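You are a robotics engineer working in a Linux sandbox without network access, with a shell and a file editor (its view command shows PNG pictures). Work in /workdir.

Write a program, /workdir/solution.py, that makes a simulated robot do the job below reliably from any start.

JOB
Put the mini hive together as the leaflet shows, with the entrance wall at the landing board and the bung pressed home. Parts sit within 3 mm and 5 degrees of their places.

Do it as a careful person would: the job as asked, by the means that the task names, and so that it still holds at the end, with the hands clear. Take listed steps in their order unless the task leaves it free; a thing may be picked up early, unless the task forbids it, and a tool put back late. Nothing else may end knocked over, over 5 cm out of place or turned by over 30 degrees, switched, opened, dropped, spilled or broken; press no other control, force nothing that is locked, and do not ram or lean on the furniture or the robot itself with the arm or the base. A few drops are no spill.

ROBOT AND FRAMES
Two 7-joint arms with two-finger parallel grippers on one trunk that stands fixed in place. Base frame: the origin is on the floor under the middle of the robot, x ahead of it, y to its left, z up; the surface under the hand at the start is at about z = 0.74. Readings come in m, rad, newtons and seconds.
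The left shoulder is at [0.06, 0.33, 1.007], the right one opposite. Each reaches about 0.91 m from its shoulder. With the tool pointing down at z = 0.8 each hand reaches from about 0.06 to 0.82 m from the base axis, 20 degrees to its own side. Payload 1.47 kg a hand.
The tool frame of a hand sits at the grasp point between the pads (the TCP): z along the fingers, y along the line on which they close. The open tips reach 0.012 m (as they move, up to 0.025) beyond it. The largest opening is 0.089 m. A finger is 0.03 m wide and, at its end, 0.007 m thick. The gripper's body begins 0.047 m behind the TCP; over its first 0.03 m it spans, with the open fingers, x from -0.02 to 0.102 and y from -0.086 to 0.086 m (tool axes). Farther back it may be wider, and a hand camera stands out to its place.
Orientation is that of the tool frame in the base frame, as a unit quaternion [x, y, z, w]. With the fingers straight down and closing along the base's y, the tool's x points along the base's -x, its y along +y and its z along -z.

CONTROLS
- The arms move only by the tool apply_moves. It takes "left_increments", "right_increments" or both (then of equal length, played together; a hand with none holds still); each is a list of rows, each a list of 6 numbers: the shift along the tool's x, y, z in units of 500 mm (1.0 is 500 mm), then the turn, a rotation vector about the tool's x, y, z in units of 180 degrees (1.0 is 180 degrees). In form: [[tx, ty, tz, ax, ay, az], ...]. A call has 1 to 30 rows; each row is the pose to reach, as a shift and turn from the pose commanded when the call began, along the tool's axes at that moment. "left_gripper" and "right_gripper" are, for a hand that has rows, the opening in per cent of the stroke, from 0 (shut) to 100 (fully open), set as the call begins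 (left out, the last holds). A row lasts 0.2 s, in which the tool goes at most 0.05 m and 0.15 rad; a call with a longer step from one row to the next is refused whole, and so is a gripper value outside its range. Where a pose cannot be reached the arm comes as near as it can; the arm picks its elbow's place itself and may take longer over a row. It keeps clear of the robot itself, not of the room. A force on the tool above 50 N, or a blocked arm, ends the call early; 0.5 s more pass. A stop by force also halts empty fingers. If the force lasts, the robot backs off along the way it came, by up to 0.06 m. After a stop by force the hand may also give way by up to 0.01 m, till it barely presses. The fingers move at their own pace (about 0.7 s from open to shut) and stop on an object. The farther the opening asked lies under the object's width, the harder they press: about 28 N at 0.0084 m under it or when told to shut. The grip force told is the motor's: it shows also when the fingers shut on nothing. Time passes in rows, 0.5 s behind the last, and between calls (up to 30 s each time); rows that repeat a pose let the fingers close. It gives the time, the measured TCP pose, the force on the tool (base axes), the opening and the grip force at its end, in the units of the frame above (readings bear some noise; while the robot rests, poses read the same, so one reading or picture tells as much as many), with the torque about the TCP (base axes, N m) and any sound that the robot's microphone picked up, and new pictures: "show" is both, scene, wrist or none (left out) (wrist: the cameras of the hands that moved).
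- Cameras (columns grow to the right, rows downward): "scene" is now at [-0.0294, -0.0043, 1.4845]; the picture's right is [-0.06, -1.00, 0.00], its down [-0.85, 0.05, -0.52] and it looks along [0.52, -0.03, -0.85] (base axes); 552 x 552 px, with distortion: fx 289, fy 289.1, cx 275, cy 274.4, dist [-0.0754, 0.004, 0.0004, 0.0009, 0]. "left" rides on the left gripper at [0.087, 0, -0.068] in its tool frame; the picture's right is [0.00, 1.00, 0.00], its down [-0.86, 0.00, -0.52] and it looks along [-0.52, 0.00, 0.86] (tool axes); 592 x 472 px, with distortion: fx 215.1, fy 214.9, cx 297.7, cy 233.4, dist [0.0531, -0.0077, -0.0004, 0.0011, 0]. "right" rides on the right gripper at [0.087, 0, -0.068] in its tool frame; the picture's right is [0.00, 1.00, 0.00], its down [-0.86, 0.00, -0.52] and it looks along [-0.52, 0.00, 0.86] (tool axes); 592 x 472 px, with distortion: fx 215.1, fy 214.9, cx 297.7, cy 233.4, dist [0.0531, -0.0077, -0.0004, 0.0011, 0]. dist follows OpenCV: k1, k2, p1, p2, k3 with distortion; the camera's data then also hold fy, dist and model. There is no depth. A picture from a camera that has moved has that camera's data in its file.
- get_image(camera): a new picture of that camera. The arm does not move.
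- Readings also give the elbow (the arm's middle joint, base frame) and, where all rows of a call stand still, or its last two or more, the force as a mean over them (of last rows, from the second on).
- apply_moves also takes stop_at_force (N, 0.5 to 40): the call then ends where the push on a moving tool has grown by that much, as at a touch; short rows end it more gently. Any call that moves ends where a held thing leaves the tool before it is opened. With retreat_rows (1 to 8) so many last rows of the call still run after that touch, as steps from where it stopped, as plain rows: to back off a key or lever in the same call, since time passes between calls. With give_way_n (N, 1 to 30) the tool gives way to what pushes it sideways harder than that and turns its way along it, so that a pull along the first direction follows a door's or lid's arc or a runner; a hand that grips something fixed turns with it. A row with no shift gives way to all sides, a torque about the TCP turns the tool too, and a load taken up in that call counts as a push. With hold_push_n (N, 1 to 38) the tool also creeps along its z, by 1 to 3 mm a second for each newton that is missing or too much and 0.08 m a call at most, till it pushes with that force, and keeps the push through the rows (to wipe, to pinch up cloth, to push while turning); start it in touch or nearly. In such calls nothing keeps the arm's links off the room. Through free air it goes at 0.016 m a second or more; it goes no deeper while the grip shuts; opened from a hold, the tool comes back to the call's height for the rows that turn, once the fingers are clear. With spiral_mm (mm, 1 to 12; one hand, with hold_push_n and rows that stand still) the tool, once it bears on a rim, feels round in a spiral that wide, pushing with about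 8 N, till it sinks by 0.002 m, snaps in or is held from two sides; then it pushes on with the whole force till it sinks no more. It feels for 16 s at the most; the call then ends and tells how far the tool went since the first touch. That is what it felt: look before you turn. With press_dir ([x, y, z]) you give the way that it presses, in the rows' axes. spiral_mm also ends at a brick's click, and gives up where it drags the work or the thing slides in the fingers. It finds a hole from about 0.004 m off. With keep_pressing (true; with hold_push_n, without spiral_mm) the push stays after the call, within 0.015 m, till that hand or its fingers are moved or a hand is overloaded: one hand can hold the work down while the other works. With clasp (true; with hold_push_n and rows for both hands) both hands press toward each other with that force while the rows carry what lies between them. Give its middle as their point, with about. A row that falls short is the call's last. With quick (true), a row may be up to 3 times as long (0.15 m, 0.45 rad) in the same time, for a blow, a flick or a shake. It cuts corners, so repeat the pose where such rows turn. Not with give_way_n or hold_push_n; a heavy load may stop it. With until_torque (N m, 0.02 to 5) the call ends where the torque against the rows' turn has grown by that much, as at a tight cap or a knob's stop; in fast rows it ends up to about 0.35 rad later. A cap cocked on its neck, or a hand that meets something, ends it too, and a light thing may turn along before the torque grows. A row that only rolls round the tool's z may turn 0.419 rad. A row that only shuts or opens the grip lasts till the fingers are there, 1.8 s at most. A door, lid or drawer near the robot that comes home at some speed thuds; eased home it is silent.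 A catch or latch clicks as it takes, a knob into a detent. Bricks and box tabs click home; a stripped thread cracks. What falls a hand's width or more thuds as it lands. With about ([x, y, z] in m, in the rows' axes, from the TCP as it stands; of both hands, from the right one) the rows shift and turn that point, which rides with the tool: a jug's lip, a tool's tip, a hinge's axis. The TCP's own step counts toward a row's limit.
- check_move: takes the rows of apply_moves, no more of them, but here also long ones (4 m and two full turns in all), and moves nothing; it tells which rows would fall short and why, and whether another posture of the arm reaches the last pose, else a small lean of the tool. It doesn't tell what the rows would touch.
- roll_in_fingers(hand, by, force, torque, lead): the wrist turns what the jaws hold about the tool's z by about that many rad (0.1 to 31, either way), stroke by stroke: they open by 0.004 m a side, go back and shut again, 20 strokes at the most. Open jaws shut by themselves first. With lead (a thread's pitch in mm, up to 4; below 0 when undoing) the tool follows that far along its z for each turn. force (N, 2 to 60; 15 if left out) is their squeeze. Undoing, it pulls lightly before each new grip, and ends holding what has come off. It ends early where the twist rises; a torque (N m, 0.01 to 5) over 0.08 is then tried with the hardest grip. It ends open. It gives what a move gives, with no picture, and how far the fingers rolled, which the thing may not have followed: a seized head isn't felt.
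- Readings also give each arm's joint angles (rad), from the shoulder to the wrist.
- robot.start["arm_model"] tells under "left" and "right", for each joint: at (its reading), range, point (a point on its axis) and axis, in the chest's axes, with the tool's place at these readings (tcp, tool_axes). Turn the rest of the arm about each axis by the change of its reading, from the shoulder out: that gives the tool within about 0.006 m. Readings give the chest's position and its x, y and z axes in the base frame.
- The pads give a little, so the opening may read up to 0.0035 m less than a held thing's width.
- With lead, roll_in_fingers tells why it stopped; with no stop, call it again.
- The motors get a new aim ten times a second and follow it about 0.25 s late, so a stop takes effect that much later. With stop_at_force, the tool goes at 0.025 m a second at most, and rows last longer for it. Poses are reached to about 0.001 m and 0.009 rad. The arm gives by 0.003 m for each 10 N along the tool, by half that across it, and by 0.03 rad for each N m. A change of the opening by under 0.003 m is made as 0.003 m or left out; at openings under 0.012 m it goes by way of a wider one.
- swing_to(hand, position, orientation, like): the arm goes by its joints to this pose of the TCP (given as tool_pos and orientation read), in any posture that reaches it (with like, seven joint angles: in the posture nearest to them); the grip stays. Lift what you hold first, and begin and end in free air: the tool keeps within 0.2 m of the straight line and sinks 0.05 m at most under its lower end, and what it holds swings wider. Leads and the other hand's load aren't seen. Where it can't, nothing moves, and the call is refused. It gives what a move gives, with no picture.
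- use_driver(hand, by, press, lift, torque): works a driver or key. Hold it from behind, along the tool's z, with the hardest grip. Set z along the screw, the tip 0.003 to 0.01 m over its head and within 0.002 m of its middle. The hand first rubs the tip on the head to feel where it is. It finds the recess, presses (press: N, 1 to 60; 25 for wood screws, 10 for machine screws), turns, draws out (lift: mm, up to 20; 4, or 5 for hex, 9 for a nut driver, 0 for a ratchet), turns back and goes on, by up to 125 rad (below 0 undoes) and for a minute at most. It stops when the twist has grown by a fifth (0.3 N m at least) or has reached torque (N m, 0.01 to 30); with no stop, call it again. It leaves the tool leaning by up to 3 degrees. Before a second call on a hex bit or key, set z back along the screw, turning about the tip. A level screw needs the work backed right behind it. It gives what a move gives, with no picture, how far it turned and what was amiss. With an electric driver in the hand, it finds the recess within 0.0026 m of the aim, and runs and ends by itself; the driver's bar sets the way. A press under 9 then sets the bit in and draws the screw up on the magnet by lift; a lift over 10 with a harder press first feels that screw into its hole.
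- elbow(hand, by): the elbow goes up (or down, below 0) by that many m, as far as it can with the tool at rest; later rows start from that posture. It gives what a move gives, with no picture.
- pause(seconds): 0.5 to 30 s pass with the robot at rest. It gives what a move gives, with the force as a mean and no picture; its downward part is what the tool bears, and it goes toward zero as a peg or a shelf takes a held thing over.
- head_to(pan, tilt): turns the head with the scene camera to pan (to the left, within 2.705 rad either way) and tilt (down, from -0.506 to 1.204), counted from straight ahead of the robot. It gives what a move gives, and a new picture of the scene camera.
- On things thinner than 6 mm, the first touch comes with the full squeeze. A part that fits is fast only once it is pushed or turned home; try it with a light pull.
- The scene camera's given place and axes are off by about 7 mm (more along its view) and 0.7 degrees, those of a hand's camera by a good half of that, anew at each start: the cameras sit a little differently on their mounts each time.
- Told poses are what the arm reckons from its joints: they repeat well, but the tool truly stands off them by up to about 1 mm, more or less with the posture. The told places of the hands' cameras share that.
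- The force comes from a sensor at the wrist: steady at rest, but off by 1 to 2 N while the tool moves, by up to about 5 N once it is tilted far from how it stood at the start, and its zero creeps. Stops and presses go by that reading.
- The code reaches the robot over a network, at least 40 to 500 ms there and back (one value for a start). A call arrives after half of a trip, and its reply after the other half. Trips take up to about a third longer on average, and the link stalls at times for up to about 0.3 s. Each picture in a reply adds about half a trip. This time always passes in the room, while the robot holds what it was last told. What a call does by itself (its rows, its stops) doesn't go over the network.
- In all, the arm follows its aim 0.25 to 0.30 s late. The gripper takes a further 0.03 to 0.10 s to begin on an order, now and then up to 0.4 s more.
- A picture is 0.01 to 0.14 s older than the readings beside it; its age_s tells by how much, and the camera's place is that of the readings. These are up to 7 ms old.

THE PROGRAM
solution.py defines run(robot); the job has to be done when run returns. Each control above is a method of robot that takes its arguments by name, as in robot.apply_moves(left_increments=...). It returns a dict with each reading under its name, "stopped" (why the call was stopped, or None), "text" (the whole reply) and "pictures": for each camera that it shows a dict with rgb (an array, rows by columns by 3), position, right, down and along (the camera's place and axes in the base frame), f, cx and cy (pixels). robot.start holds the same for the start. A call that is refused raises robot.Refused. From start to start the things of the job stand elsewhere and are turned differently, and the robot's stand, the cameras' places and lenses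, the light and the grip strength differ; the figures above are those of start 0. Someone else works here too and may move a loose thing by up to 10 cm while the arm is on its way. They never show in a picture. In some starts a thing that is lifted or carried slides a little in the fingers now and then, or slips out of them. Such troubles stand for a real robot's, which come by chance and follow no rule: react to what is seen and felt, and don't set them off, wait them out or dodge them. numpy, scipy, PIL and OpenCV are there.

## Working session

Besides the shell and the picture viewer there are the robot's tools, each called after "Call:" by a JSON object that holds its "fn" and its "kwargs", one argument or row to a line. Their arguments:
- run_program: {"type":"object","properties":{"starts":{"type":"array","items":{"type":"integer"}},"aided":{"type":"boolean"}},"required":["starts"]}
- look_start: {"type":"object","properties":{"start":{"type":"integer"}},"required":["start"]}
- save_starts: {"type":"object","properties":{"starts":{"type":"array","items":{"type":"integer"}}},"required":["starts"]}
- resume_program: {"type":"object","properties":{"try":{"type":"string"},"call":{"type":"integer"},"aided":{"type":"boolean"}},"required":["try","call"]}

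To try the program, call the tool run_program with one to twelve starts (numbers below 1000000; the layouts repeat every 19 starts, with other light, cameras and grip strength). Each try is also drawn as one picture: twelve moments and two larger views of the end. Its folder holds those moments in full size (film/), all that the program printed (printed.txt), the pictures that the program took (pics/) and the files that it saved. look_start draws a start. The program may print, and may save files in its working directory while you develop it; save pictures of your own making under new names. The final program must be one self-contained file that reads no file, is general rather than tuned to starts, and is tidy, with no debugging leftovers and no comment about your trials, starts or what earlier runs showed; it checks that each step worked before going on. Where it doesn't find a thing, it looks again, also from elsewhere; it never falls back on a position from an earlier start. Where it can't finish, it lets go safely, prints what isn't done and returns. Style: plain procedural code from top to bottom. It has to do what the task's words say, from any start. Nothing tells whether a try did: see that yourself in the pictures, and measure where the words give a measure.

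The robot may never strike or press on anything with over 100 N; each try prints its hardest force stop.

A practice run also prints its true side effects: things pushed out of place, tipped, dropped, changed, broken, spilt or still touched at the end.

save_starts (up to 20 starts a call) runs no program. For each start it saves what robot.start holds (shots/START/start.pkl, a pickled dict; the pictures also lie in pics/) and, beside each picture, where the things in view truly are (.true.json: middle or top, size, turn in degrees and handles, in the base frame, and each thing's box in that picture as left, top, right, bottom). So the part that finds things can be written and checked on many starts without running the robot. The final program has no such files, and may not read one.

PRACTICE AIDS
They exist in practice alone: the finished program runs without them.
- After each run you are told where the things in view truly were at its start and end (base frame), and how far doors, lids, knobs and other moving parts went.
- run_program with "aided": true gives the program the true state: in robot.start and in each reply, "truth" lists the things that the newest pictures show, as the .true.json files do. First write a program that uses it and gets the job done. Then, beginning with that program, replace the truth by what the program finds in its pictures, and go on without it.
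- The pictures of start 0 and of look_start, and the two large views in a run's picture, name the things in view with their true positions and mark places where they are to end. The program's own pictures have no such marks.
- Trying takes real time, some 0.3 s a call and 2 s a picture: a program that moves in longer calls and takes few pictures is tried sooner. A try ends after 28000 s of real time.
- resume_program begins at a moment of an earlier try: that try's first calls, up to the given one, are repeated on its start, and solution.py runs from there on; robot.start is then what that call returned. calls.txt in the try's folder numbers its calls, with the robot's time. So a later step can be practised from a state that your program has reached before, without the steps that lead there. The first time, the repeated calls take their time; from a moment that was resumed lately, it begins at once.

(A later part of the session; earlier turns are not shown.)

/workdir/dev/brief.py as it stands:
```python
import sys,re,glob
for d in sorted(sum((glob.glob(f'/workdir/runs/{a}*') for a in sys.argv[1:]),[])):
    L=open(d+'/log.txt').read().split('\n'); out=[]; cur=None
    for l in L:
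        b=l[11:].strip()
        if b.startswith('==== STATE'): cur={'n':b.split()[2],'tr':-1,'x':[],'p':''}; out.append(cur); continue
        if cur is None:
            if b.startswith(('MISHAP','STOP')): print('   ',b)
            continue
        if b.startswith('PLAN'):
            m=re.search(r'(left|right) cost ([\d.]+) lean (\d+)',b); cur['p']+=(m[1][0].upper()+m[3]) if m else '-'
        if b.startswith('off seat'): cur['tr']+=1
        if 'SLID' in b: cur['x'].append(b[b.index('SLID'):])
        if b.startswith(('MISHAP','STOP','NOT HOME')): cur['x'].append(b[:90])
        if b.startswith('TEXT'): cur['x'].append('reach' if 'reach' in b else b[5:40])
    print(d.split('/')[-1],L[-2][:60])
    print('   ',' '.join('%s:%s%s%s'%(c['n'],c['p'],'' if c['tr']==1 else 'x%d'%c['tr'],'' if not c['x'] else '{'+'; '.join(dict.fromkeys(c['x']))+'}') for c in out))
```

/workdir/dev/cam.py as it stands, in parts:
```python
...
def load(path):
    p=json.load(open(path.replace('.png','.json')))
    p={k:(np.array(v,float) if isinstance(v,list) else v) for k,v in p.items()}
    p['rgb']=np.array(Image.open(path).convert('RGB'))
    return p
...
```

Call:
{"fn": "run_program", "kwargs": {
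  "starts": [1,3,7,20,23,24,27,29,31,33,35,37],
  "aided": true
}}

```text
start 1: the program ran to its end; ended at 752 s after 482 calls; force stops 0; side effects: none; picture: runs/018_start1/film.png
truly, at the start (base frame, m): entrance wall middle [0.474, 0.035, 0.802], turned -90.0 degrees; short wall middle [0.51, 0.213, 0.802], turned -90.0 degrees; plain long wall middle [0.546, 0.035, 0.802], turned 90.0 degrees; short wall middle [0.51, 0.161, 0.802], turned -90.0 degrees; wax frame middle [0.325, 0.205, 0.797], turned -90.0 degrees; wax frame middle [0.325, 0.149, 0.797], turned -90.0 degrees; wax frame middle [0.325, 0.093, 0.797], turned -90.0 degrees; wax frame middle [0.325, 0.037, 0.797], turned -90.0 degrees; frame feeder middle [0.325, -0.019, 0.797], turned -90.0 degrees; entrance gate middle [0.295, -0.16, 0.77], turned -90.0 degrees; crown board middle [0.323, -0.49, 0.761], turned -90.0 degrees; hive roof middle [0.51, -0.49, 0.791], turned -90.0 degrees; cork bung middle [0.269, -0.287, 0.759], turned 142.0 degrees; hive floor middle [0.471, -0.2, 0.813], turned -90.0 degrees; mini hive work board middle [0.42, -0.2, 0.753], turned -90.0 degrees
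truly, at the end (base frame, m): entrance wall middle [0.433, -0.199, 0.824], turned -90.0 degrees; short wall middle [0.492, -0.107, 0.824], turned -90.0 degrees; short wall middle [0.491, -0.292, 0.824], turned -90.0 degrees; entrance gate middle [0.412, -0.199, 0.792], turned -90.0 degrees; hive roof middle [0.492, -0.199, 0.906], turned -90.0 degrees
Starting over: the left hand did not get where it should: stopped in row 5 (left hand): the held thing left the tool; the commanded pose is now the measured one.
Starting over: the hive roof is not where it was.
The hive is built.

start 3: the program ran to its end; ended at 773 s after 505 calls; force stops 0; side effects: none; picture: runs/018_start3/film.png
truly, at the start (base frame, m): entrance wall middle [0.474, 0.035, 0.802], turned -90.0 degrees; short wall middle [0.51, 0.213, 0.802], turned -90.0 degrees; plain long wall middle [0.546, 0.035, 0.802], turned 90.0 degrees; short wall middle [0.51, 0.161, 0.802], turned -90.0 degrees; wax frame middle [0.325, 0.205, 0.797], turned -90.0 degrees; wax frame middle [0.325, 0.149, 0.797], turned -90.0 degrees; wax frame middle [0.325, 0.093, 0.797], turned -90.0 degrees; wax frame middle [0.325, 0.037, 0.797], turned -90.0 degrees; frame feeder middle [0.325, -0.019, 0.797], turned -90.0 degrees; entrance gate middle [0.295, -0.16, 0.77], turned -90.0 degrees; crown board middle [0.323, -0.49, 0.761], turned -90.0 degrees; hive roof middle [0.51, -0.49, 0.791], turned -90.0 degrees; cork bung middle [0.331, -0.301, 0.759], turned -108.0 degrees; hive floor middle [0.471, -0.2, 0.813], turned -90.0 degrees; mini hive work board middle [0.42, -0.2, 0.753], turned -90.0 degrees; little blue t-shirt middle [0.736, 0.183, 0.775], its own corners (two of the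 hem, then the upper outer ends) [[0.661, 0.185, 0.742], [0.727, 0.19, 0.741], [0.789, 0.092, 0.741], [0.678, 0.265, 0.741]], the middle of its top edge [0.826, 0.16, 0.742], 21% lying open
truly, at the end (base frame, m): entrance wall middle [0.433, -0.199, 0.824], turned -90.0 degrees; short wall middle [0.491, -0.107, 0.824], turned -90.0 degrees; short wall middle [0.491, -0.291, 0.824], turned -90.0 degrees; entrance gate middle [0.412, -0.199, 0.792], turned -90.0 degrees; hive roof middle [0.491, -0.199, 0.906], turned -90.0 degrees
Starting over: the left hand did not get where it should: stopped in row 5 (left hand): the held thing left the tool; the commanded pose is now the measured one.
The hive is built.

start 7: the program ran to its end; ended at 685 s after 440 calls; force stops 0; side effects: none; picture: runs/018_start7/film.png
truly, at the start (base frame, m): entrance wall middle [0.574, 0.035, 0.802], turned -90.0 degrees; short wall middle [0.61, 0.213, 0.802], turned -90.0 degrees; plain long wall middle [0.646, 0.035, 0.802], turned 90.0 degrees; short wall middle [0.61, 0.161, 0.802], turned -90.0 degrees; wax frame middle [0.425, 0.205, 0.797], turned -90.0 degrees; wax frame middle [0.425, 0.149, 0.797], turned -90.0 degrees; wax frame middle [0.425, 0.093, 0.797], turned -90.0 degrees; wax frame middle [0.425, 0.037, 0.797], turned -90.0 degrees; frame feeder middle [0.425, -0.019, 0.797], turned -90.0 degrees; entrance gate middle [0.395, -0.16, 0.77], turned -90.0 degrees; crown board middle [0.423, -0.49, 0.761], turned -90.0 degrees; hive roof middle [0.61, -0.49, 0.791], turned -90.0 degrees; cork bung middle [0.322, -0.264, 0.749], turned -20.0 degrees; hive floor middle [0.571, -0.2, 0.813], turned -90.0 degrees; mini hive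 work board middle [0.52, -0.2, 0.753], turned -90.0 degrees
truly, at the end (base frame, m): entrance wall middle [0.533, -0.199, 0.824], turned -90.0 degrees; short wall middle [0.591, -0.107, 0.824], turned -90.0 degrees; short wall middle [0.591, -0.291, 0.824], turned -90.0 degrees; entrance gate middle [0.511, -0.2, 0.792], turned -90.0 degrees; hive roof middle [0.592, -0.199, 0.906], turned -90.0 degrees
The hive is built.

start 20: the program ran to its end; ended at 761 s after 433 calls; force stops 0; side effects: none; picture: runs/018_start20/film.png
truly, at the start (base frame, m): entrance wall middle [0.474, 0.035, 0.802], turned -90.0 degrees; short wall middle [0.51, 0.213, 0.802], turned -90.0 degrees; plain long wall middle [0.546, 0.035, 0.802], turned 90.0 degrees; short wall middle [0.51, 0.161, 0.802], turned -90.0 degrees; wax frame middle [0.325, 0.205, 0.797], turned -90.0 degrees; wax frame middle [0.325, 0.149, 0.797], turned -90.0 degrees; wax frame middle [0.325, 0.093, 0.797], turned -90.0 degrees; wax frame middle [0.325, 0.037, 0.797], turned -90.0 degrees; frame feeder middle [0.325, -0.019, 0.797], turned -90.0 degrees; entrance gate middle [0.295, -0.16, 0.77], turned -90.0 degrees; crown board middle [0.323, -0.49, 0.761], turned -90.0 degrees; hive roof middle [0.51, -0.49, 0.791], turned -90.0 degrees; cork bung middle [0.269, -0.287, 0.759], turned 142.0 degrees; hive floor middle [0.471, -0.2, 0.813], turned -90.0 degrees; mini hive work board middle [0.42, -0.2, 0.753], turned -90.0 degrees; mini hive leaflet middle [0.778, -0.438, 0.873], turned -81.0 degrees
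truly, at the end (base frame, m): entrance wall middle [0.433, -0.199, 0.824], turned -90.0 degrees; short wall middle [0.491, -0.108, 0.824], turned -90.0 degrees; short wall middle [0.491, -0.292, 0.824], turned -90.0 degrees; entrance gate middle [0.412, -0.2, 0.792], turned -90.0 degrees; hive roof middle [0.49, -0.199, 0.906], turned -90.0 degrees
The hive is built.

start 23: the program ran to its end; ended at 670 s after 442 calls; force stops 0; side effects: none; picture: runs/018_start23/film.png
truly, at the start (base frame, m): entrance wall middle [0.624, 0.085, 0.802], turned -90.0 degrees; short wall middle [0.66, 0.263, 0.802], turned -90.0 degrees; plain long wall middle [0.696, 0.085, 0.802], turned 90.0 degrees; short wall middle [0.66, 0.211, 0.802], turned -90.0 degrees; wax frame middle [0.475, 0.255, 0.797], turned -90.0 degrees; wax frame middle [0.475, 0.199, 0.797], turned -90.0 degrees; wax frame middle [0.475, 0.143, 0.797], turned -90.0 degrees; wax frame middle [0.475, 0.087, 0.797], turned -90.0 degrees; frame feeder middle [0.475, 0.031, 0.797], turned -90.0 degrees; entrance gate middle [0.445, -0.11, 0.77], turned -90.0 degrees; crown board middle [0.473, -0.44, 0.761], turned -90.0 degrees; hive roof middle [0.66, -0.44, 0.791], turned -90.0 degrees; cork bung middle [0.475, -0.246, 0.759], turned -152.0 degrees; mini hive work board middle [0.57, -0.15, 0.753], turned -90.0 degrees; hive floor middle [0.621, -0.15, 0.813], turned -90.0 degrees
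truly, at the end (base frame, m): entrance wall middle [0.583, -0.149, 0.824], turned -90.0 degrees; short wall middle [0.64, -0.058, 0.824], turned -90.0 degrees; short wall middle [0.641, -0.242, 0.824], turned -90.0 degrees; entrance gate middle [0.562, -0.15, 0.792], turned -90.0 degrees; hive roof middle [0.642, -0.148, 0.906], turned -90.0 degrees
The hive is built.

start 24: the program ran to its end; ended at 810 s after 458 calls; force stops 0; side effects: none; picture: runs/018_start24/film.png
truly, at the start (base frame, m): entrance wall middle [0.624, 0.135, 0.802], turned -90.0 degrees; short wall middle [0.66, 0.313, 0.802], turned -90.0 degrees; plain long wall middle [0.696, 0.135, 0.802], turned 90.0 degrees; short wall middle [0.66, 0.261, 0.802], turned -90.0 degrees; wax frame middle [0.475, 0.305, 0.797], turned -90.0 degrees; wax frame middle [0.475, 0.249, 0.797], turned -90.0 degrees; wax frame middle [0.475, 0.193, 0.797], turned -90.0 degrees; wax frame middle [0.475, 0.137, 0.797], turned -90.0 degrees; frame feeder middle [0.475, 0.081, 0.797], turned -90.0 degrees; entrance gate middle [0.445, -0.06, 0.77], turned -90.0 degrees; crown board middle [0.473, -0.39, 0.761], turned -90.0 degrees; hive roof middle [0.66, -0.39, 0.791], turned -90.0 degrees; cork bung middle [0.399, -0.201, 0.759], turned -39.0 degrees; mini hive work board middle [0.57, -0.1, 0.753], turned -90.0 degrees; hive floor middle [0.621, -0.1, 0.813], turned -90.0 degrees
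truly, at the end (base frame, m): entrance wall middle [0.583, -0.099, 0.824], turned -90.0 degrees; short wall middle [0.641, -0.007, 0.824], turned -90.0 degrees; entrance gate middle [0.562, -0.1, 0.792], turned -90.0 degrees; hive roof middle [0.642, -0.1, 0.906], turned -90.0 degrees
Starting over: the fingers met something beside the crown board.
The hive is built.

start 27: the program ran to its end; ended at 807 s after 503 calls; force stops 0; side effects: none; picture: runs/018_start27/film.png
truly, at the start (base frame, m): entrance wall middle [0.524, 0.085, 0.802], turned -90.0 degrees; short wall middle [0.56, 0.263, 0.802], turned -90.0 degrees; plain long wall middle [0.596, 0.085, 0.802], turned 90.0 degrees; short wall middle [0.56, 0.211, 0.802], turned -90.0 degrees; wax frame middle [0.375, 0.255, 0.797], turned -90.0 degrees; wax frame middle [0.375, 0.199, 0.797], turned -90.0 degrees; wax frame middle [0.375, 0.143, 0.797], turned -90.0 degrees; wax frame middle [0.375, 0.087, 0.797], turned -90.0 degrees; frame feeder middle [0.375, 0.031, 0.797], turned -90.0 degrees; entrance gate middle [0.345, -0.11, 0.77], turned -90.0 degrees; crown board middle [0.373, -0.44, 0.761], turned -90.0 degrees; hive roof middle [0.56, -0.44, 0.791], turned -90.0 degrees; cork bung middle [0.39, -0.283, 0.759], turned -47.0 degrees; hive floor middle [0.521, -0.15, 0.813], turned -90.0 degrees; mini hive work board middle [0.47, -0.15, 0.753], turned -90.0 degrees; little blue t-shirt middle [0.786, 0.233, 0.775], its own corners (two of the hem, then the upper outer ends) [[0.711, 0.235, 0.742], [0.777, 0.24, 0.741], [0.839, 0.142, 0.741], [0.728, 0.316, 0.741]], the middle of its top edge [0.876, 0.21, 0.742], 21% lying open
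truly, at the end (base frame, m): entrance wall middle [0.483, -0.15, 0.824], turned -90.0 degrees; short wall middle [0.541, -0.058, 0.824], turned -90.0 degrees; short wall middle [0.54, -0.241, 0.824], turned -90.0 degrees; entrance gate middle [0.461, -0.151, 0.792], turned -90.0 degrees; hive roof middle [0.541, -0.151, 0.906], turned -90.0 degrees
Starting over: the left hand did not get where it should: stopped in row 3 (left hand): the held thing left the tool; the commanded pose is now the measured one.
Starting over: the right hand did not get where it should: stopped in row 5 (right hand): the held thing left the tool; the commanded pose is now the measured one.
The hive is built.

start 29: the program ran to its end; ended at 855 s after 462 calls; force stops 0; side effects: none; picture: runs/018_start29/film.png
truly, at the start (base frame, m): entrance wall middle [0.624, 0.035, 0.802], turned -90.0 degrees; short wall middle [0.66, 0.213, 0.802], turned -90.0 degrees; plain long wall middle [0.696, 0.035, 0.802], turned 90.0 degrees; short wall middle [0.66, 0.161, 0.802], turned -90.0 degrees; wax frame middle [0.475, 0.205, 0.797], turned -90.0 degrees; wax frame middle [0.475, 0.149, 0.797], turned -90.0 degrees; wax frame middle [0.475, 0.093, 0.797], turned -90.0 degrees; wax frame middle [0.475, 0.037, 0.797], turned -90.0 degrees; frame feeder middle [0.475, -0.019, 0.797], turned -90.0 degrees; entrance gate middle [0.445, -0.16, 0.77], turned -90.0 degrees; crown board middle [0.473, -0.49, 0.761], turned -90.0 degrees; hive roof middle [0.66, -0.49, 0.791], turned -90.0 degrees; cork bung middle [0.377, -0.304, 0.754], turned -169.0 degrees; mini hive work board middle [0.57, -0.2, 0.753], turned -90.0 degrees; hive floor middle [0.621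, -0.2, 0.813], turned -90.0 degrees
truly, at the end (base frame, m): entrance wall middle [0.583, -0.198, 0.824], turned -90.0 degrees; short wall middle [0.64, -0.107, 0.824], turned -90.0 degrees; short wall middle [0.642, -0.29, 0.824], turned -90.0 degrees; entrance gate middle [0.562, -0.199, 0.792], turned -90.0 degrees; hive roof middle [0.64, -0.199, 0.906], turned -90.0 degrees
The hive is built.

start 31: the program ran to its end; ended at 688 s after 452 calls; force stops 0; side effects: none; picture: runs/018_start31/film.png
truly, at the start (base frame, m): entrance wall middle [0.524, 0.035, 0.802], turned -90.0 degrees; short wall middle [0.56, 0.213, 0.802], turned -90.0 degrees; plain long wall middle [0.596, 0.035, 0.802], turned 90.0 degrees; short wall middle [0.56, 0.161, 0.802], turned -90.0 degrees; wax frame middle [0.375, 0.205, 0.797], turned -90.0 degrees; wax frame middle [0.375, 0.149, 0.797], turned -90.0 degrees; wax frame middle [0.375, 0.093, 0.797], turned -90.0 degrees; wax frame middle [0.375, 0.037, 0.797], turned -90.0 degrees; frame feeder middle [0.375, -0.019, 0.797], turned -90.0 degrees; entrance gate middle [0.345, -0.16, 0.77], turned -90.0 degrees; crown board middle [0.335, -0.462, 0.761], turned 94.0 degrees; hive roof middle [0.56, -0.49, 0.791], turned -90.0 degrees; cork bung middle [0.383, -0.315, 0.759], turned 144.0 degrees; hive floor middle [0.521, -0.2, 0.813], turned -90.0 degrees; mini hive work board middle [0.47, -0.2, 0.753], turned -90.0 degrees; little blue t-shirt middle [0.786, 0.183, 0.775], its own corners (two of the hem, then the upper outer ends) [[0.711, 0.185, 0.742], [0.777, 0.19, 0.741], [0.839, 0.092, 0.741], [0.728, 0.266, 0.741]], the middle of its top edge [0.876, 0.16, 0.742], 21%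 lying open
truly, at the end (base frame, m): entrance wall middle [0.483, -0.199, 0.824], turned -90.0 degrees; short wall middle [0.54, -0.108, 0.824], turned -90.0 degrees; short wall middle [0.542, -0.291, 0.824], turned -90.0 degrees; entrance gate middle [0.462, -0.2, 0.792], turned -90.0 degrees; hive roof middle [0.543, -0.199, 0.906], turned -90.0 degrees
The hive is built.

start 33: the program ran to its end; ended at 777 s after 481 calls; force stops 0; side effects: none; picture: runs/018_start33/film.png
truly, at the start (base frame, m): entrance wall middle [0.674, 0.135, 0.802], turned -90.0 degrees; short wall middle [0.71, 0.313, 0.802], turned -90.0 degrees; plain long wall middle [0.746, 0.135, 0.802], turned 90.0 degrees; short wall middle [0.71, 0.261, 0.802], turned -90.0 degrees; wax frame middle [0.525, 0.305, 0.797], turned -90.0 degrees; wax frame middle [0.525, 0.249, 0.797], turned -90.0 degrees; wax frame middle [0.525, 0.193, 0.797], turned -90.0 degrees; wax frame middle [0.525, 0.137, 0.797], turned -90.0 degrees; frame feeder middle [0.525, 0.081, 0.797], turned -90.0 degrees; entrance gate middle [0.495, -0.06, 0.77], turned -90.0 degrees; crown board middle [0.523, -0.39, 0.761], turned -90.0 degrees; hive roof middle [0.71, -0.39, 0.791], turned -90.0 degrees; cork bung middle [0.515, -0.251, 0.759], turned 162.0 degrees; mini hive work board middle [0.62, -0.1, 0.753], turned -90.0 degrees; hive floor middle [0.671, -0.1, 0.813], turned -90.0 degrees
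truly, at the end (base frame, m): entrance wall middle [0.632, -0.098, 0.824], turned -90.0 degrees; short wall middle [0.691, -0.007, 0.824], turned -90.0 degrees; entrance gate middle [0.611, -0.098, 0.792], turned -91.0 degrees; hive roof middle [0.692, -0.101, 0.906], turned -90.0 degrees
The hive is built.

start 35: the program ran to its end; ended at 686 s after 426 calls; force stops 0; side effects: none; picture: runs/018_start35/film.png
truly, at the start (base frame, m): entrance wall middle [0.574, 0.085, 0.802], turned -90.0 degrees; short wall middle [0.61, 0.263, 0.802], turned -90.0 degrees; plain long wall middle [0.646, 0.085, 0.802], turned 90.0 degrees; short wall middle [0.61, 0.211, 0.802], turned -90.0 degrees; wax frame middle [0.425, 0.255, 0.797], turned -90.0 degrees; wax frame middle [0.425, 0.199, 0.797], turned -90.0 degrees; wax frame middle [0.425, 0.143, 0.797], turned -90.0 degrees; wax frame middle [0.425, 0.087, 0.797], turned -90.0 degrees; frame feeder middle [0.425, 0.031, 0.797], turned -90.0 degrees; entrance gate middle [0.395, -0.11, 0.77], turned -90.0 degrees; crown board middle [0.423, -0.44, 0.761], turned -90.0 degrees; hive roof middle [0.61, -0.44, 0.791], turned -90.0 degrees; cork bung middle [0.33, -0.223, 0.754], turned 38.0 degrees; mini hive work board middle [0.52, -0.15, 0.753], turned -90.0 degrees; hive floor middle [0.571, -0.15, 0.813], turned -90.0 degrees
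truly, at the end (base frame, m): entrance wall middle [0.533, -0.148, 0.824], turned -90.0 degrees; short wall middle [0.591, -0.057, 0.824], turned -90.0 degrees; short wall middle [0.591, -0.24, 0.824], turned -90.0 degrees; entrance gate middle [0.511, -0.149, 0.792], turned -90.0 degrees; hive roof middle [0.592, -0.149, 0.906], turned -90.0 degrees
The hive is built.

start 37: the program ran to its end; ended at 774 s after 426 calls; force stops 0; side effects: none; picture: runs/018_start37/film.png
truly, at the start (base frame, m): entrance wall middle [0.624, 0.135, 0.802], turned -90.0 degrees; short wall middle [0.66, 0.313, 0.802], turned -90.0 degrees; plain long wall middle [0.696, 0.135, 0.802], turned 90.0 degrees; short wall middle [0.66, 0.261, 0.802], turned -90.0 degrees; wax frame middle [0.475, 0.305, 0.797], turned -90.0 degrees; wax frame middle [0.475, 0.249, 0.797], turned -90.0 degrees; wax frame middle [0.475, 0.193, 0.797], turned -90.0 degrees; wax frame middle [0.475, 0.137, 0.797], turned -90.0 degrees; frame feeder middle [0.475, 0.081, 0.797], turned -90.0 degrees; entrance gate middle [0.445, -0.06, 0.77], turned -90.0 degrees; crown board middle [0.473, -0.39, 0.761], turned -90.0 degrees; hive roof middle [0.66, -0.39, 0.791], turned -90.0 degrees; cork bung middle [0.396, -0.172, 0.759], turned -172.0 degrees; mini hive work board middle [0.57, -0.1, 0.753], turned -90.0 degrees; hive floor middle [0.621, -0.1, 0.813], turned -90.0 degrees
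truly, at the end (base frame, m): entrance wall middle [0.583, -0.098, 0.824], turned -90.0 degrees; short wall middle [0.641, -0.008, 0.824], turned -90.0 degrees; short wall middle [0.64, -0.192, 0.824], turned -90.0 degrees; entrance gate middle [0.562, -0.099, 0.792], turned -90.0 degrees; hive roof middle [0.642, -0.1, 0.906], turned -90.0 degrees
Starting over: the hive roof is not where it was.
The hive is built.
```

```bash
cd /workdir/dev; python3 brief.py 018; cat homes.py; grep -h "TUMBLED" ../runs/018_*/log.txt
```

```text
018_start1  482   752 real 1059 s, cpu 106 s
    0:L0x2 1:L24 2:L34{SLID [1.5 -0.2 -4.4 | -0.05 0.34 0.01]} 3:L0 4:L22x3 5:L0 6:L12L12{STOP apply_moves stopped in row 5 (left hand): the held thing left the tool; the commanded; MISHAP the left hand did not get where it should: stopped in row 5 (left hand): the held t} 7:L12 8:L24 9:L34{SLID [0.1 -0.1 -2.7 | 0.05 -2.59 0.12]} 10:R0 11:R14{heard: snap} 12:R0R0{MISHAP the hive roof is not where it was}
018_start20  433   761 real 1031 s, cpu 72 s
    0:L0 1:L24 2:L34 3:L0x2 4:L22 5:L0 6:L0 7:L12 8:L24 9:L34 10:R0 11:R28{heard: snap} 12:R0
018_start23  442   670 real 968 s, cpu 75 s
    0:L24 1:L43R43 2:L51R43 3:L12 4:L22x2 5:L24 6:L24 7:L24 8:L34 9:L43 10:R0 11:R0{heard: snap} 12:R1
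018_start24  458   810 real 1076 s, cpu 78 s
    0:L12 1:L43 2:L34 3:L12 4:L22 5:L12{SLID [3.3 -0.2 -2.4 | -0.10 -6.02 0.04]} 6:L12 7:L24{SLID [5.0 -0.0 -7.1 | 0.15 -4.42 -0.07]} 8:L24{SLID [7.1 -0.5 -10.0 | -0.03 -4.58 0.11]} 9:L34 10:R0R0{MISHAP the fingers met something beside the crown board} 11:R0{heard: snap} 12:R1
018_start27  503   807 real 1113 s, cpu 99 s
    0:L0 1:L24{SLID [2.9 -0.1 -5.2 | -0.16 0.07 0.06]} 2:L34 3:L0 4:L22x2 5:L0 6:L12 7:L12x2 8:L24 9:L24L24{STOP apply_moves stopped in row 3 (left hand): the held thing left the tool; the commanded; MISHAP the left hand did not get where it should: stopped in row 3 (left hand): the held t} 10:R0 11:R0{heard: snap; NOT HOME cork bung [2.6 0.2 0.6 | -0.13 0.33 0.01]} 12:R1R2{STOP apply_moves stopped in row 5 (right hand): the held thing left the tool; the commande; MISHAP the right hand did not get where it should: stopped in row 5 (right hand): the held}
018_start29  462   855 real 1129 s, cpu 77 s
    0:L34 1:L58R34 2:-R34 3:L24 4:L22 5:L24{SLID [0.9 -0.2 0.7 | 0.01 -0.01 -0.01]} 6:L34 7:L43 8:L43R0 9:L58R0 10:R0 11:R12{heard: snap} 12:R1
018_start3  505   773 real 1125 s, cpu 91 s
    0:L0L12{STOP apply_moves stopped in row 5 (left hand): the held thing left the tool; the commanded; heard: thud; MISHAP the left hand did not get where it should: stopped in row 5 (left hand): the held t} 1:L24x2 2:L34{SLID [4.3 -0.3 -5.0 | -0.14 -0.60 0.16]} 3:L0 4:L22x7{SLID [3.0 0.1 1.6 | 0.06 0.02 -0.07]} 5:L0 6:L12 7:L12 8:L24 9:L34 10:R0 11:R14{heard: snap} 12:R0
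018_start31  452   688 real 984 s, cpu 73 s
    0:L12 1:L34 2:L43R12 3:L24 4:L22x2 5:L12 6:L12 7:L24 8:L34 9:L43 10:R12 11:R0{heard: snap} 12:R1
018_start33  481   777 real 1087 s, cpu 81 s
    0:L24 1:L58-L58 2:L43 3:L12 4:L22x7 5:L24 6:L24 7:L24 8:L34 9:L43 10:R0 11:R14{heard: snap} 12:R12{SLID [4.7 -0.3 -1.1 | -0.02 -0.15 -0.16]}
018_start35  426   686 real 952 s, cpu 69 s
    0:L12 1:L34 2:L43 3:L12 4:L22 5:L12 6:L12 7:L24 8:L24 9:L34{SLID [-1.1 0.3 -2.0 | -0.03 -1.80 -0.05]} 10:R0 11:R7{heard: snap} 12:R0{SLID [0.4 -0.6 -3.9 | 0.03 0.03 0.01]}
018_start37  426   774 real 1031 s, cpu 75 s
    0:L12 1:L43 2:L34 3:L12 4:L22 5:L12 6:L12 7:L24 8:L24 9:L34 10:R0 11:R0{heard: snap} 12:R1R0{MISHAP the hive roof is not where it was}
018_start7  440   685 real 980 s, cpu 74 s
    0:L24 1:L43 2:L51R24 3:L12 4:L22x2 5:L12 6:L24 7:L34 8:L34 9:L51R0 10:R0 11:R14{heard: snap} 12:R1
import sys,re,glob,collections
import numpy as np
D=collections.defaultdict(list); P=collections.defaultdict(list)
for d in sorted(sum((glob.glob(f'/workdir/runs/{a}*') for a in sys.argv[1:]),[])):
    L=[l[11:].strip() for l in open(d+'/log.txt')]
    for i,l in enumerate(L):
        if l.startswith(('HOME','NOT HOME')):
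            n=re.search(r'HOME (.*) \[',l)[1]; m=re.search(r'q([\d.]+) n(\d+) \[(.*)\]',L[i-1])
            if not m: continue
            e=[float(x) for x in m[3].replace('|','').split()]
            D[n].append((float(m[1]),int(m[2]),*np.abs(e)))
        if l.startswith('PLAN') and 'cost' in l:
            n=re.search(r'PLAN (.*) (left|right)',l)[1]; f=[x for x in L[i+1:i+6] if x.startswith('fit#') and n in x]
            for k,x in enumerate(f[:2]): P[n,k].append(float(re.search(r'q([\d.]+)',x)[1]))
for n,v in D.items():
    v=np.array(v); print('%-18s home q min %.2f med %.2f n min %3d  max err'%(n,v[:,0].min(),np.median(v[:,0]),v[:,1].min()),v[:,2:].max(0),' take q',[np.sort(P[n,k])[:3].tolist() for k in (0,1)])
 258   392    TUMBLED#108 second wax frame q0.83 n267 [332.8 148.4 798.7] yaw 179.6 tilt 0.3 27.6s TRUE wax frame [-0.2 -0.6  1.7] 0
 356   554    TUMBLED#141 frame feeder q0.88 n326 [369.7  31.  796.6] yaw -179.0 tilt 0.1 27.1s TRUE frame feeder [-0.3 -0.  -0.4] 0
  40    90    TUMBLED#16 entrance wall q0.84 n375 [473.5  34.7 803.3] yaw 0.2 tilt 0.0 14.2s TRUE entrance wall [-0.5  0.7  1.3] 0
```

```bash
cd /workdir/dev; cat > acc.py <<'E'
# true errors of installed parts against the true hive floor (aided runs; truth is rounded to 1 mm)
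import sys,glob,pickle,collections
import numpy as np
np.set_printoptions(precision=1,suppress=True,linewidth=170)
S={'entrance wall':[(-58,0,74.5)],'plain long wall':[(58,0,74.5)],'short wall':[(0,92,74.5),(0,-92,74.5)],'entrance gate':[(-79.1,0,42)],'wax frame':[(0,y,77) for y in (64,32,0,-32)],'frame feeder':[(0,-64,77)],'crown board':[(0,0,138)],'cork bung':[(0,0,138)],'hive roof':[(0,0,156.5)]}
E=collections.defaultdict(list)
for d in sorted(sum((glob.glob(f'/workdir/runs/{a}*') for a in sys.argv[1:]),[])):
    R=pickle.load(open(d+'/rec.pkl','rb')); last={}; hive=None
    for r in R:
        T=r['truth'] or []
        for t in T:
            if t['name']=='hive floor': hive=np.array(t['centre'])*1e3+(19.1,0,-63.5); hy=t['yaw']
        for t in T:
            if t['name'] in S and hive is not None:
                for k,s in enumerate(S[t['name']]):
                    e=np.array(t['centre'])*1e3-hive-s
                    if np.linalg.norm(e)<12: last[t['name'],k]=np.r_[e,(t['yaw']-hy+90)%180-90,t.get('tilt',0)]
    for (n,k),e in last.items(): E[n].append(e)
    print(d.split('/')[-1],len(last),' '.join('%s%s'%(n.split()[-1],last[n,0][:3]) for n in ('crown board','cork bung','hive roof') if (n,0) in last),'worst %.1f'%max(np.linalg.norm(e[:3]) for e in last.values()))
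for n,v in E.items():
    v=np.array(v); print('%-16s'%n,len(v),'mean',v.mean(0),'sd',v.std(0),'max',abs(v).max(0))
E
python3 acc.py 018 015 014
```

```text
014_start0 13 board[0.9 2.  0.5] bung[0.9 2.  0.5] roof[0.9 1.  0. ] worst 2.2
014_start10 13 board[1.9 0.  0.5] bung[1.9 0.  0.5] roof[0.9 0.  0. ] worst 2.0
014_start14 13 board[-1.1  0.   0.5] bung[-1.1  0.   0.5] roof[-0.1  0.   0. ] worst 1.2
014_start2 13 board[1.9 0.  0.5] bung[1.9 0.  0.5] roof[1.9 0.  0. ] worst 2.0
014_start5 13 board[2.9 2.  0.5] bung[2.9 2.  0.5] roof[ 0.9 -1.   0. ] worst 3.6
014_start8 13 board[1.9 1.  0.5] bung[1.9 1.  0.5] roof[ 0.9 -1.   0. ] worst 2.2
015_start1 1  worst 1.3
015_start11 13 board[1.9 0.  0.5] bung[1.9 0.  0.5] roof[ 0.9 -1.   0. ] worst 2.0
015_start12 13 board[0.9 0.  0.5] bung[0.9 0.  0.5] roof[ 0.9 -1.   0. ] worst 1.6
015_start13 13 board[-0.1  0.   0.5] bung[-0.1  0.   0.5] roof[-0.1  1.   0. ] worst 2.3
015_start16 13 board[1.9 1.  0.5] bung[1.9 1.  0.5] roof[0.9 0.  0. ] worst 2.2
015_start18 13 board[1.9 0.  0.5] bung[1.9 0.  0.5] roof[0.9 0.  0. ] worst 2.0
015_start19 13 board[2.9 0.  0.5] bung[2.9 0.  0.5] roof[0.9 1.  0. ] worst 2.9
015_start3 4  worst 1.5
015_start4 13 board[0.9 1.  0.5] bung[0.9 1.  0.5] roof[-0.1  0.   0. ] worst 2.2
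015_start6 13 board[-1.1 -1.   0.5] bung[-1.1 -1.   0.5] roof[-1.1 -1.   0. ] worst 1.6
015_start7 3  worst 1.3
015_start9 13 board[0.9 0.  0.5] bung[0.9 0.  0.5] roof[-0.1 -1.   0. ] worst 1.6
018_start1 13 board[1.9 1.  0.5] bung[1.9 1.  0.5] roof[0.9 0.  0. ] worst 2.2
018_start20 13 board[-1.1 -1.   0.5] bung[-1.1 -1.   0.5] roof[-1.1  0.   0. ] worst 1.6
018_start23 13 board[2.9 2.  0.5] bung[2.9 2.  0.5] roof[0.9 1.  0. ] worst 3.6
018_start24 13 board[1.9 1.  0.5] bung[1.9 1.  0.5] roof[0.9 0.  0. ] worst 2.3
018_start27 13 board[1.9 0.  0.5] bung[1.9 0.  0.5] roof[-0.1 -1.   0. ] worst 2.0
018_start29 13 board[-0.1  0.   0.5] bung[-0.1  0.   0.5] roof[-1.1  0.   0. ] worst 2.1
018_start3 13 board[0.9 1.  0.5] bung[0.9 1.  0.5] roof[-0.1  0.   0. ] worst 1.4
018_start31 13 board[ 1.9 -1.   0.5] bung[ 1.9 -1.   0.5] roof[1.9 0.  0. ] worst 2.2
018_start33 13 board[1.9 1.  0.5] bung[1.9 1.  0.5] roof[ 1.9 -2.   0. ] worst 2.8
018_start35 13 board[1.9 1.  0.5] bung[1.9 1.  0.5] roof[0.9 0.  0. ] worst 2.2
018_start37 13 board[-0.1  0.   0.5] bung[-0.1  0.   0.5] roof[ 0.9 -1.   0. ] worst 1.5
018_start7 13 board[1.9 0.  0.5] bung[1.9 0.  0.5] roof[0.9 0.  0. ] worst 2.0
entrance wall    30 mean [-0.   0.3  0.   0.   0. ] sd [0.3 0.6 0.2 0.  0. ] max [0.9 1.  1.  0.  0. ]
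plain long wall  29 mean [-0.1  0.4  0.   0.   0. ] sd [0.2 0.6 0.  0.  0. ] max [1.1 1.  0.  0.  0. ]
short wall       57 mean [-0.  -0.1  0.   0.   0. ] sd [0.7 0.6 0.  0.  0. ] max [1.1 1.  0.  0.  0. ]
entrance gate    27 mean [-0.2 -0.4  0.5 -0.   0. ] sd [0.5 0.6 0.  0.2 0. ] max [1.  1.  0.5 1.  0. ]
wax frame        108 mean [-0.1  0.9  0.5 -0.   0. ] sd [0.7 0.7 0.  0.2 0. ] max [1.1 2.  0.5 1.  0. ]
frame feeder     27 mean [-0.2  0.   0.5  0.   0. ] sd [0.7 0.5 0.  0.  0. ] max [1.1 1.  0.5 0.  0. ]
crown board      27 mean [1.3 0.4 0.5 0.  0. ] sd [1.2 0.8 0.  0.3 0. ] max [2.9 2.  0.5 1.  0. ]
cork bung        27 mean [ 1.3  0.4  0.5 21.6  0. ] sd [ 1.2  0.8  0.  52.8  0. ] max [ 2.9  2.   0.5 82.   0. ]
hive roof        27 mean [ 0.6 -0.2  0.   0.1  0. ] sd [0.8 0.7 0.  0.3 0. ] max [1.9 2.  0.  1.  0. ]
```

```bash
cd /workdir/runs; for s in 3 33; do awk '/STATE 4/,/STATE 5/' 018_start$s/log.txt | grep -v "own\|hive floor\|search" | cut -c1-150 | head -40; done
```

```text
 184   309 ==== STATE 4 entrance gate
 185   310 PLAN entrance gate left cost 1.1 lean 22 x [-0.9 -0.  -0.4] tcp [-14.   0.  40.]
 187   317    fit#73 entrance gate q0.56 n36 [-0.9 -0.9 -0.2 | -0.00 -0.00 0.29]
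 188   318    fingers 84.0 -> 83.5 F [0.1, 0.2, 0.5]
 190   320    fit#74 entrance gate q0.58 n60 [2.2 -0.0 -0.8 | 0.00 0.00 0.10]
 192   324    lower free left 0.1 step 5 F [0.0, 0.3, 0.6] M [-0.05, 0.02, 0.0]
 193   325    fingers 0.0 -> 70.0 F [0.0, 0.3, 0.6]
 198   329    fit#78 entrance gate q0.33 n157 [0.4 -0.0 0.2 | 0.02 -0.07 -0.04]
 198   329    off seat [-12.4 0.4 39.1 | 0.12 0.05 -0.06] SLID [3.0 0.1 1.6 | 0.06 0.02 -0.07]
 200   333    lower free left -0.2 step 5 F [0.2, 0.3, 0.3] M [-0.06, 0.04, -0.01]
 202   333    fit#82 entrance gate q0.82 n154 [-0.0 0.0 0.2 | 0.01 -0.13 -0.02]
 202   333    off seat [-0.2 0.8 25.4 | 0.16 0.06 -0.04] 
 204   337    lower TOUCH left 5.6 step 1 F [0.3, 0.0, 1.5] M [-0.02, 0.01, 0.02]
 207   338    fit#86 entrance gate q0.84 n154 [-0.3 0.1 -0.0 | 0.03 0.01 -0.03]
 207   338    off seat [-0.4 -0.4 24.6 | 0.20 0.11 -0.07] 
 212   347    lower TOUCH left 3.8 step 1 F [0.8, 0.2, 0.3] M [-0.02, -0.03, 0.02]
 215   348    fit#90 entrance gate q0.83 n154 [-0.0 0.1 0.1 | -0.03 -0.12 0.03]
 215   348    off seat [0.2 -0.8 25.5 | 0.16 -0.02 0.07] 
 225   362    lower TOUCH left 4.4 step 1 F [0.3, 0.4, 1.2] M [-0.08, 0.02, 0.0]
 228   363    fit#94 entrance gate q0.82 n154 [-0.0 0.1 0.1 | -0.03 -0.11 0.02]
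 228   363    off seat [0.8 -0.2 24.6 | 0.18 0.01 0.08] 
 235   373    lower TOUCH left 5.5 step 1 F [0.0, 0.3, 1.2] M [-0.03, -0.02, -0.01]
 238   374    fit#98 entrance gate q0.84 n154 [-0.3 0.3 -0.1 | 0.04 0.00 0.00]
 238   374    off seat [-0.9 0.0 24.8 | 0.15 0.02 0.03] 
 241   380    lower TOUCH left 4.6 step 1 F [0.3, -0.2, 1.2] M [-0.05, -0.02, 0.0]
 244   381    fit#102 entrance gate q0.81 n154 [-0.3 0.1 -0.1 | -0.06 -0.00 0.03]
 244   381    off seat [-0.4 1.1 25.0 | 0.17 0.04 0.08] 
 250   390    lower TOUCH left 5.2 step 1 F [0.6, 0.2, 1.2] M [-0.06, 0.02, -0.02]
 253   391    fit#106 entrance gate q0.82 n154 [-0.0 0.2 0.1 | -0.04 -0.12 0.04]
 253   391    off seat [-0.0 -1.3 25.4 | 0.21 0.03 0.15] 
 258   400    lower free left 0.6 step 1 F [2.1, -1.2, 1.6] M [-0.1, -0.09, 0.05]
 259   401    lower free left 0.3 step 4 F [2.8, -1.0, 1.6] M [-0.11, -0.04, 0.06]
 260   404    lower TOUCH left 4.6 step 1 F [1.2, -0.1, 1.5] M [0.02, 0.0, 0.05]
 261   405    fingers 74.5 -> 74.9 F [0.0, 0.1, 0.6]
 265   409    fit#109 entrance gate q0.84 n137 [0.4 0.6 0.7 | -0.01 -0.60 -0.36]
 265   409 HOME entrance gate [0.4 0.6 0.7 | -0.01 -0.60 -0.36]
 265   409 ==== STATE 5 first wax frame
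 151   275 ==== STATE 4 entrance gate
 152   277 PLAN entrance gate left cost 1.2 lean 22 x [-0.9 -0.  -0.4] tcp [-14.   0.  40.]
 154   284    fit#68 entrance gate q0.91 n36 [-0.6 0.4 -0.1 | 0.00 0.00 -0.29]
 155   285    fingers 84.0 -> 83.5 F [0.3, 0.0, 0.4]
 157   287    fit#69 entrance gate q0.93 n60 [1.6 -0.1 -0.8 | -0.01 0.00 0.82]
 159   291    lower free left -0.0 step 5 F [0.3, 0.3, 0.3] M [-0.03, 0.09, -0.03]
 160   292    fingers 0.0 -> 70.1 F [0.2, 0.2, 0.6]
 165   297    fit#73 entrance gate q0.80 n156 [0.1 0.0 0.1 | -0.06 -0.17 0.02]
 165   297    off seat [-13.7 -1.6 39.5 | -0.16 -0.37 -0.06] 
 167   300    lower free left -0.1 step 5 F [0.2, 0.2, 0.2] M [-0.01, 0.09, -0.01]
 169   300    fit#77 entrance gate q0.80 n155 [-0.1 0.0 0.2 | -0.04 -0.09 -0.01]
 169   300    off seat [-0.9 -0.6 24.3 | -0.14 0.32 -0.13] 
 179   315    lower TOUCH left 5.1 step 1 F [0.3, 0.3, 1.3] M [-0.02, 0.08, 0.0]
 182   316    fit#81 entrance gate q0.79 n157 [-0.1 0.2 0.4 | -0.07 -0.08 0.03]
 182   316    off seat [-0.3 0.3 24.4 | 0.07 0.13 -0.16] 
 186   323    lower TOUCH left 3.7 step 1 F [2.4, -0.5, 0.4] M [-0.02, -0.02, 0.08]
 189   325    fit#85 entrance gate q0.77 n160 [-0.0 0.2 0.4 | -0.07 -0.11 0.03]
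 189   325    off seat [-0.2 -0.1 25.4 | -0.09 0.22 0.15] 
 194   334    lower TOUCH left 4.0 step 1 F [0.6, 0.2, 0.2] M [-0.02, 0.07, 0.0]
 197   335    fit#89 entrance gate q0.77 n160 [0.1 0.3 0.4 | -0.07 -0.16 0.04]
 197   335    off seat [1.1 -0.3 25.1 | -0.09 0.21 0.22] 
 205   347    lower TOUCH left 5.5 step 1 F [1.7, -0.6, 1.1] M [-0.03, 0.01, -0.05]
 208   348    fit#93 entrance gate q0.78 n155 [-0.1 -0.1 0.4 | -0.10 -0.09 0.00]
 208   348    off seat [-0.9 0.1 24.8 | -0.05 0.30 -0.14] 
 218   362    lower TOUCH left 5.1 step 1 F [1.2, -0.5, 1.1] M [-0.05, 0.09, 0.02]
 221   363    fit#97 entrance gate q0.77 n155 [-0.1 0.0 0.4 | -0.13 -0.12 0.02]
 221   363    off seat [0.8 1.5 24.7 | -0.09 0.07 -0.13] 
 227   373    lower TOUCH left 4.8 step 1 F [0.9, -0.2, 1.4] M [-0.04, 0.1, 0.02]
 230   374    fit#101 entrance gate q0.78 n155 [-0.0 -0.1 0.4 | -0.07 -0.12 -0.04]
 230   374    off seat [-0.2 -1.4 25.1 | -0.16 0.08 -0.08] 
 238   387    lower free left 0.2 step 1 F [0.7, -2.5, 1.2] M [-0.08, 0.09, -0.01]
 239   388    lower free left -0.6 step 4 F [0.3, -1.6, 0.8] M [-0.06, 0.09, 0.0]
 240   390    lower free left 4.7 step 1 F [0.2, -0.2, 5.4] M [0.12, 0.07, -0.01]
 241   392    fingers 74.6 -> 74.9 F [0.5, 0.1, 0.4]
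 246   396    fit#104 entrance gate q0.79 n137 [0.4 0.4 0.6 | 0.11 -0.50 -0.46]
 246   396 HOME entrance gate [0.4 0.4 0.6 | 0.11 -0.50 -0.46]
 246   396 ==== STATE 5 first wax frame
```

```bash
cd /workdir/dev; cat > gt8.py <<'E'
import sys,re,glob
K=sys.argv[1]
for d in sorted(sum((glob.glob(f'/workdir/runs/{a}*') for a in sys.argv[2:]),[])):
    L=[l[11:].strip() for l in open(d+'/log.txt')]; on=False; out=[]
    for l in L:
        if l.startswith('==== STATE'): on=l.split()[2]==K
        if not on: continue
        if l.startswith('PLAN'): out.append(re.sub(r'PLAN.*(left|right) cost.*lean (\d+) x (\[.*\]) tcp.*',r'\1 \2 \3',l))
        if l.startswith('off seat'): e=l.split('[')[1].split(']')[0].replace('|','').split(); out.append('(%s %s y%s)'%(e[0],e[1],e[5]))
        if l.startswith('lower') and 'step 1' in l: out.append(l.split()[1][0]+l.split()[3]+(' F'+l.split('F ')[1].split(' M')[0] if 'free' in l else ''))
        if 'HOME' in l: out.append('=> ['+l.split('[')[1])
    print(d.split('/')[-1],' '.join(out))
E
python3 gt8.py 4 014 015 018 | sed 's/left 22 \[-0.9 -0.  -0.4\] ([^)]*) ([^)]*)//' | cut -c1-330
```

```text
014_start0  f-0.4 F[-0.4, 0.3, 0.2] T5.0 => [0.4 -0.4 0.6 | 0.06 -0.47 -0.13]
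014_start10  T4.6 (-0.4 0.0 y-0.09) f0.3 F[2.3, -1.1, 1.2] T4.7 => [0.6 0.7 0.5 | 0.02 -0.60 -0.31]
014_start14  T4.5 (0.0 0.1 y-0.18) f0.6 F[2.3, -0.4, -0.2] T4.4 => [0.6 -0.4 0.6 | 0.03 -0.70 -0.08]
014_start2  f0.1 F[0.3, 0.4, 0.7] T4.6 => [0.2 -0.4 0.7 | 0.11 -0.36 -0.18]
014_start5 left 22 [-0.9  0.  -0.4] (-13.7 -2.2 y-0.34) (0.1 -0.1 y0.17) f0.1 F[0.2, -0.2, -0.1] T4.8 => [0.6 0.1 0.6 | -0.02 -0.51 -0.11]
014_start8 left 22 [-0.9  0.  -0.4] (-14.3 -1.9 y0.21) (0.5 -0.4 y0.26) T4.7 (0.4 -0.1 y-0.05) T5.0 (-0.3 0.1 y-0.08) f-0.4 F[-0.1, 0.1, -0.6] T5.0 => [1.0 -0.3 0.5 | -0.02 -0.71 -0.24]
015_start1 
015_start11  T4.6 (0.0 -0.6 y-0.05) f-0.4 F[0.0, -0.5, -0.7] T4.4 => [0.3 -0.1 0.3 | -0.09 -0.25 -0.20]
015_start12 left 22 [-0.9  0.  -0.4] (-13.0 -0.5 y-0.35) (-0.6 -0.0 y-0.34) T5.5 (0.3 -0.1 y-0.08) T4.7 (1.0 -1.0 y-0.11) f-0.5 F[0.4, 0.4, -0.5] T5.0 => [0.7 -0.2 0.9 | 0.02 -0.59 -0.16]
015_start13  T4.6 (0.2 -0.6 y-0.03) f0.2 F[0.5, -0.8, -0.5] T4.7 => [0.6 0.6 0.6 | 0.06 -0.66 -0.42]
015_start16 left 22 [-0.9  0.  -0.4] (-13.4 -1.6 y0.23) (-0.3 -1.2 y0.10) f0.2 F[0.3, -0.3, 0.1] T5.0 => [0.6 -0.4 -0.1 | 0.12 0.02 -0.12]
015_start18  f-0.3 F[0.3, -0.2, 0.5] T4.3 => [0.7 0.3 0.5 | 0.07 -0.62 -0.38]
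015_start19  f0.1 F[-0.8, 1.0, -0.4] T5.0 => [0.4 -0.1 0.4 | -0.09 -0.25 -0.04]
015_start3 left 22 [-0.9 -0.  -0.4] => [-115.5 40.6 -22.2 | 0.10 0.22 0.09] PLAN entrance gate right None PLAN entrance gate left None PLAN entrance gate right None
015_start4 left 22 [-0.9  0.  -0.4] (-15.0 -0.4 y-0.14) (0.5 -0.2 y-0.13) f0.2 F[0.2, 0.9, 0.2] T4.8 => [0.6 -0.3 0.4 | -0.00 -0.46 -0.17]
015_start6 left 22 [-0.9  0.  -0.4] (-13.7 -0.1 y-0.19) (0.2 -0.9 y-0.24) T5.8 (-0.7 -0.2 y0.11) f-0.3 F[1.4, 0.0, -0.3] T4.5 => [0.1 -0.4 0.8 | -0.01 -0.38 -0.26]
015_start7 
015_start9 left 22 [-0.9  0.  -0.4] (-14.7 -0.5 y0.26) (0.1 0.1 y0.28) T3.9 (0.7 -0.5 y0.25) f-0.3 F[1.0, 0.0, -0.1] T4.7 => [0.3 -0.0 0.5 | -0.02 -0.35 -0.17]
018_start1  T5.2 (-0.9 0.0 y0.19) T5.2 (-0.5 -0.4 y-0.16) f-0.1 F[0.3, -0.1, -0.2] T4.7 => [0.6 -0.1 0.8 | -0.05 0.79 -0.12]
018_start20  f-0.1 F[-0.4, 0.1, -0.5] T5.1 => [0.2 -0.5 0.7 | -0.20 -0.55 -0.12]
018_start23  T4.7 (-0.7 0.0 y0.28) f0.2 F[0.1, -0.2, 0.0] T4.7 => [0.4 -0.4 0.6 | -0.04 -0.39 -0.06]
018_start24  f-0.5 F[0.3, -1.1, -0.4] T4.7 => [0.9 -0.4 0.3 | 0.08 -0.31 0.03]
018_start27  T5.9 (-0.9 0.0 y0.01) f0.1 F[2.6, -0.8, 0.9] T5.1 => [0.4 -0.3 0.5 | 0.05 -0.53 -0.27]
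018_start29  f-0.1 F[1.5, 0.1, 0.5] T4.4 => [0.4 -0.1 0.6 | 0.02 -0.50 -0.18]
018_start3  T5.6 (-0.4 -0.4 y-0.07) T3.8 (0.2 -0.8 y0.07) T4.4 (0.8 -0.2 y0.08) T5.5 (-0.9 0.0 y0.03) T4.6 (-0.4 1.1 y0.08) T5.2 (-0.0 -1.3 y0.15) f0.6 F[2.1, -1.2, 1.6] T4.6 => [0.4 0.6 0.7 | -0.01 -0.60 -0.36]
018_start31 left 22 [-0.9  0.  -0.4] (-14.0 0.2 y-0.20) (0.2 -1.0 y-0.23) T4.9 (-0.2 -1.3 y-0.26) f0.5 F[-0.2, 0.3, -0.2] T4.9 => [0.0 -0.1 0.7 | -0.03 -0.33 -0.11]
018_start33  T5.1 (-0.3 0.3 y-0.16) T3.7 (-0.2 -0.1 y0.15) T4.0 (1.1 -0.3 y0.22) T5.5 (-0.9 0.1 y-0.14) T5.1 (0.8 1.5 y-0.13) T4.8 (-0.2 -1.4 y-0.08) f0.2 F[0.7, -2.5, 1.2] f4.7 F[0.2, -0.2, 5.4] => [0.4 0.4 0.6 | 0.11 -0.50 -0.46]
018_start35  f-0.3 F[0.9, 0.3, -1.0] T4.6 => [0.2 -0.4 0.3 | 0.02 -0.45 0.01]
018_start37  f0.8 F[4.1, -0.1, 0.9] T5.4 => [0.4 -0.1 0.5 | 0.05 -0.53 -0.17]
018_start7  T4.6 (0.4 -0.3 y-0.16) f-0.2 F[2.0, -0.3, 0.8] T5.2 => [0.2 -0.2 0.6 | 0.20 -0.48 -0.31]
```

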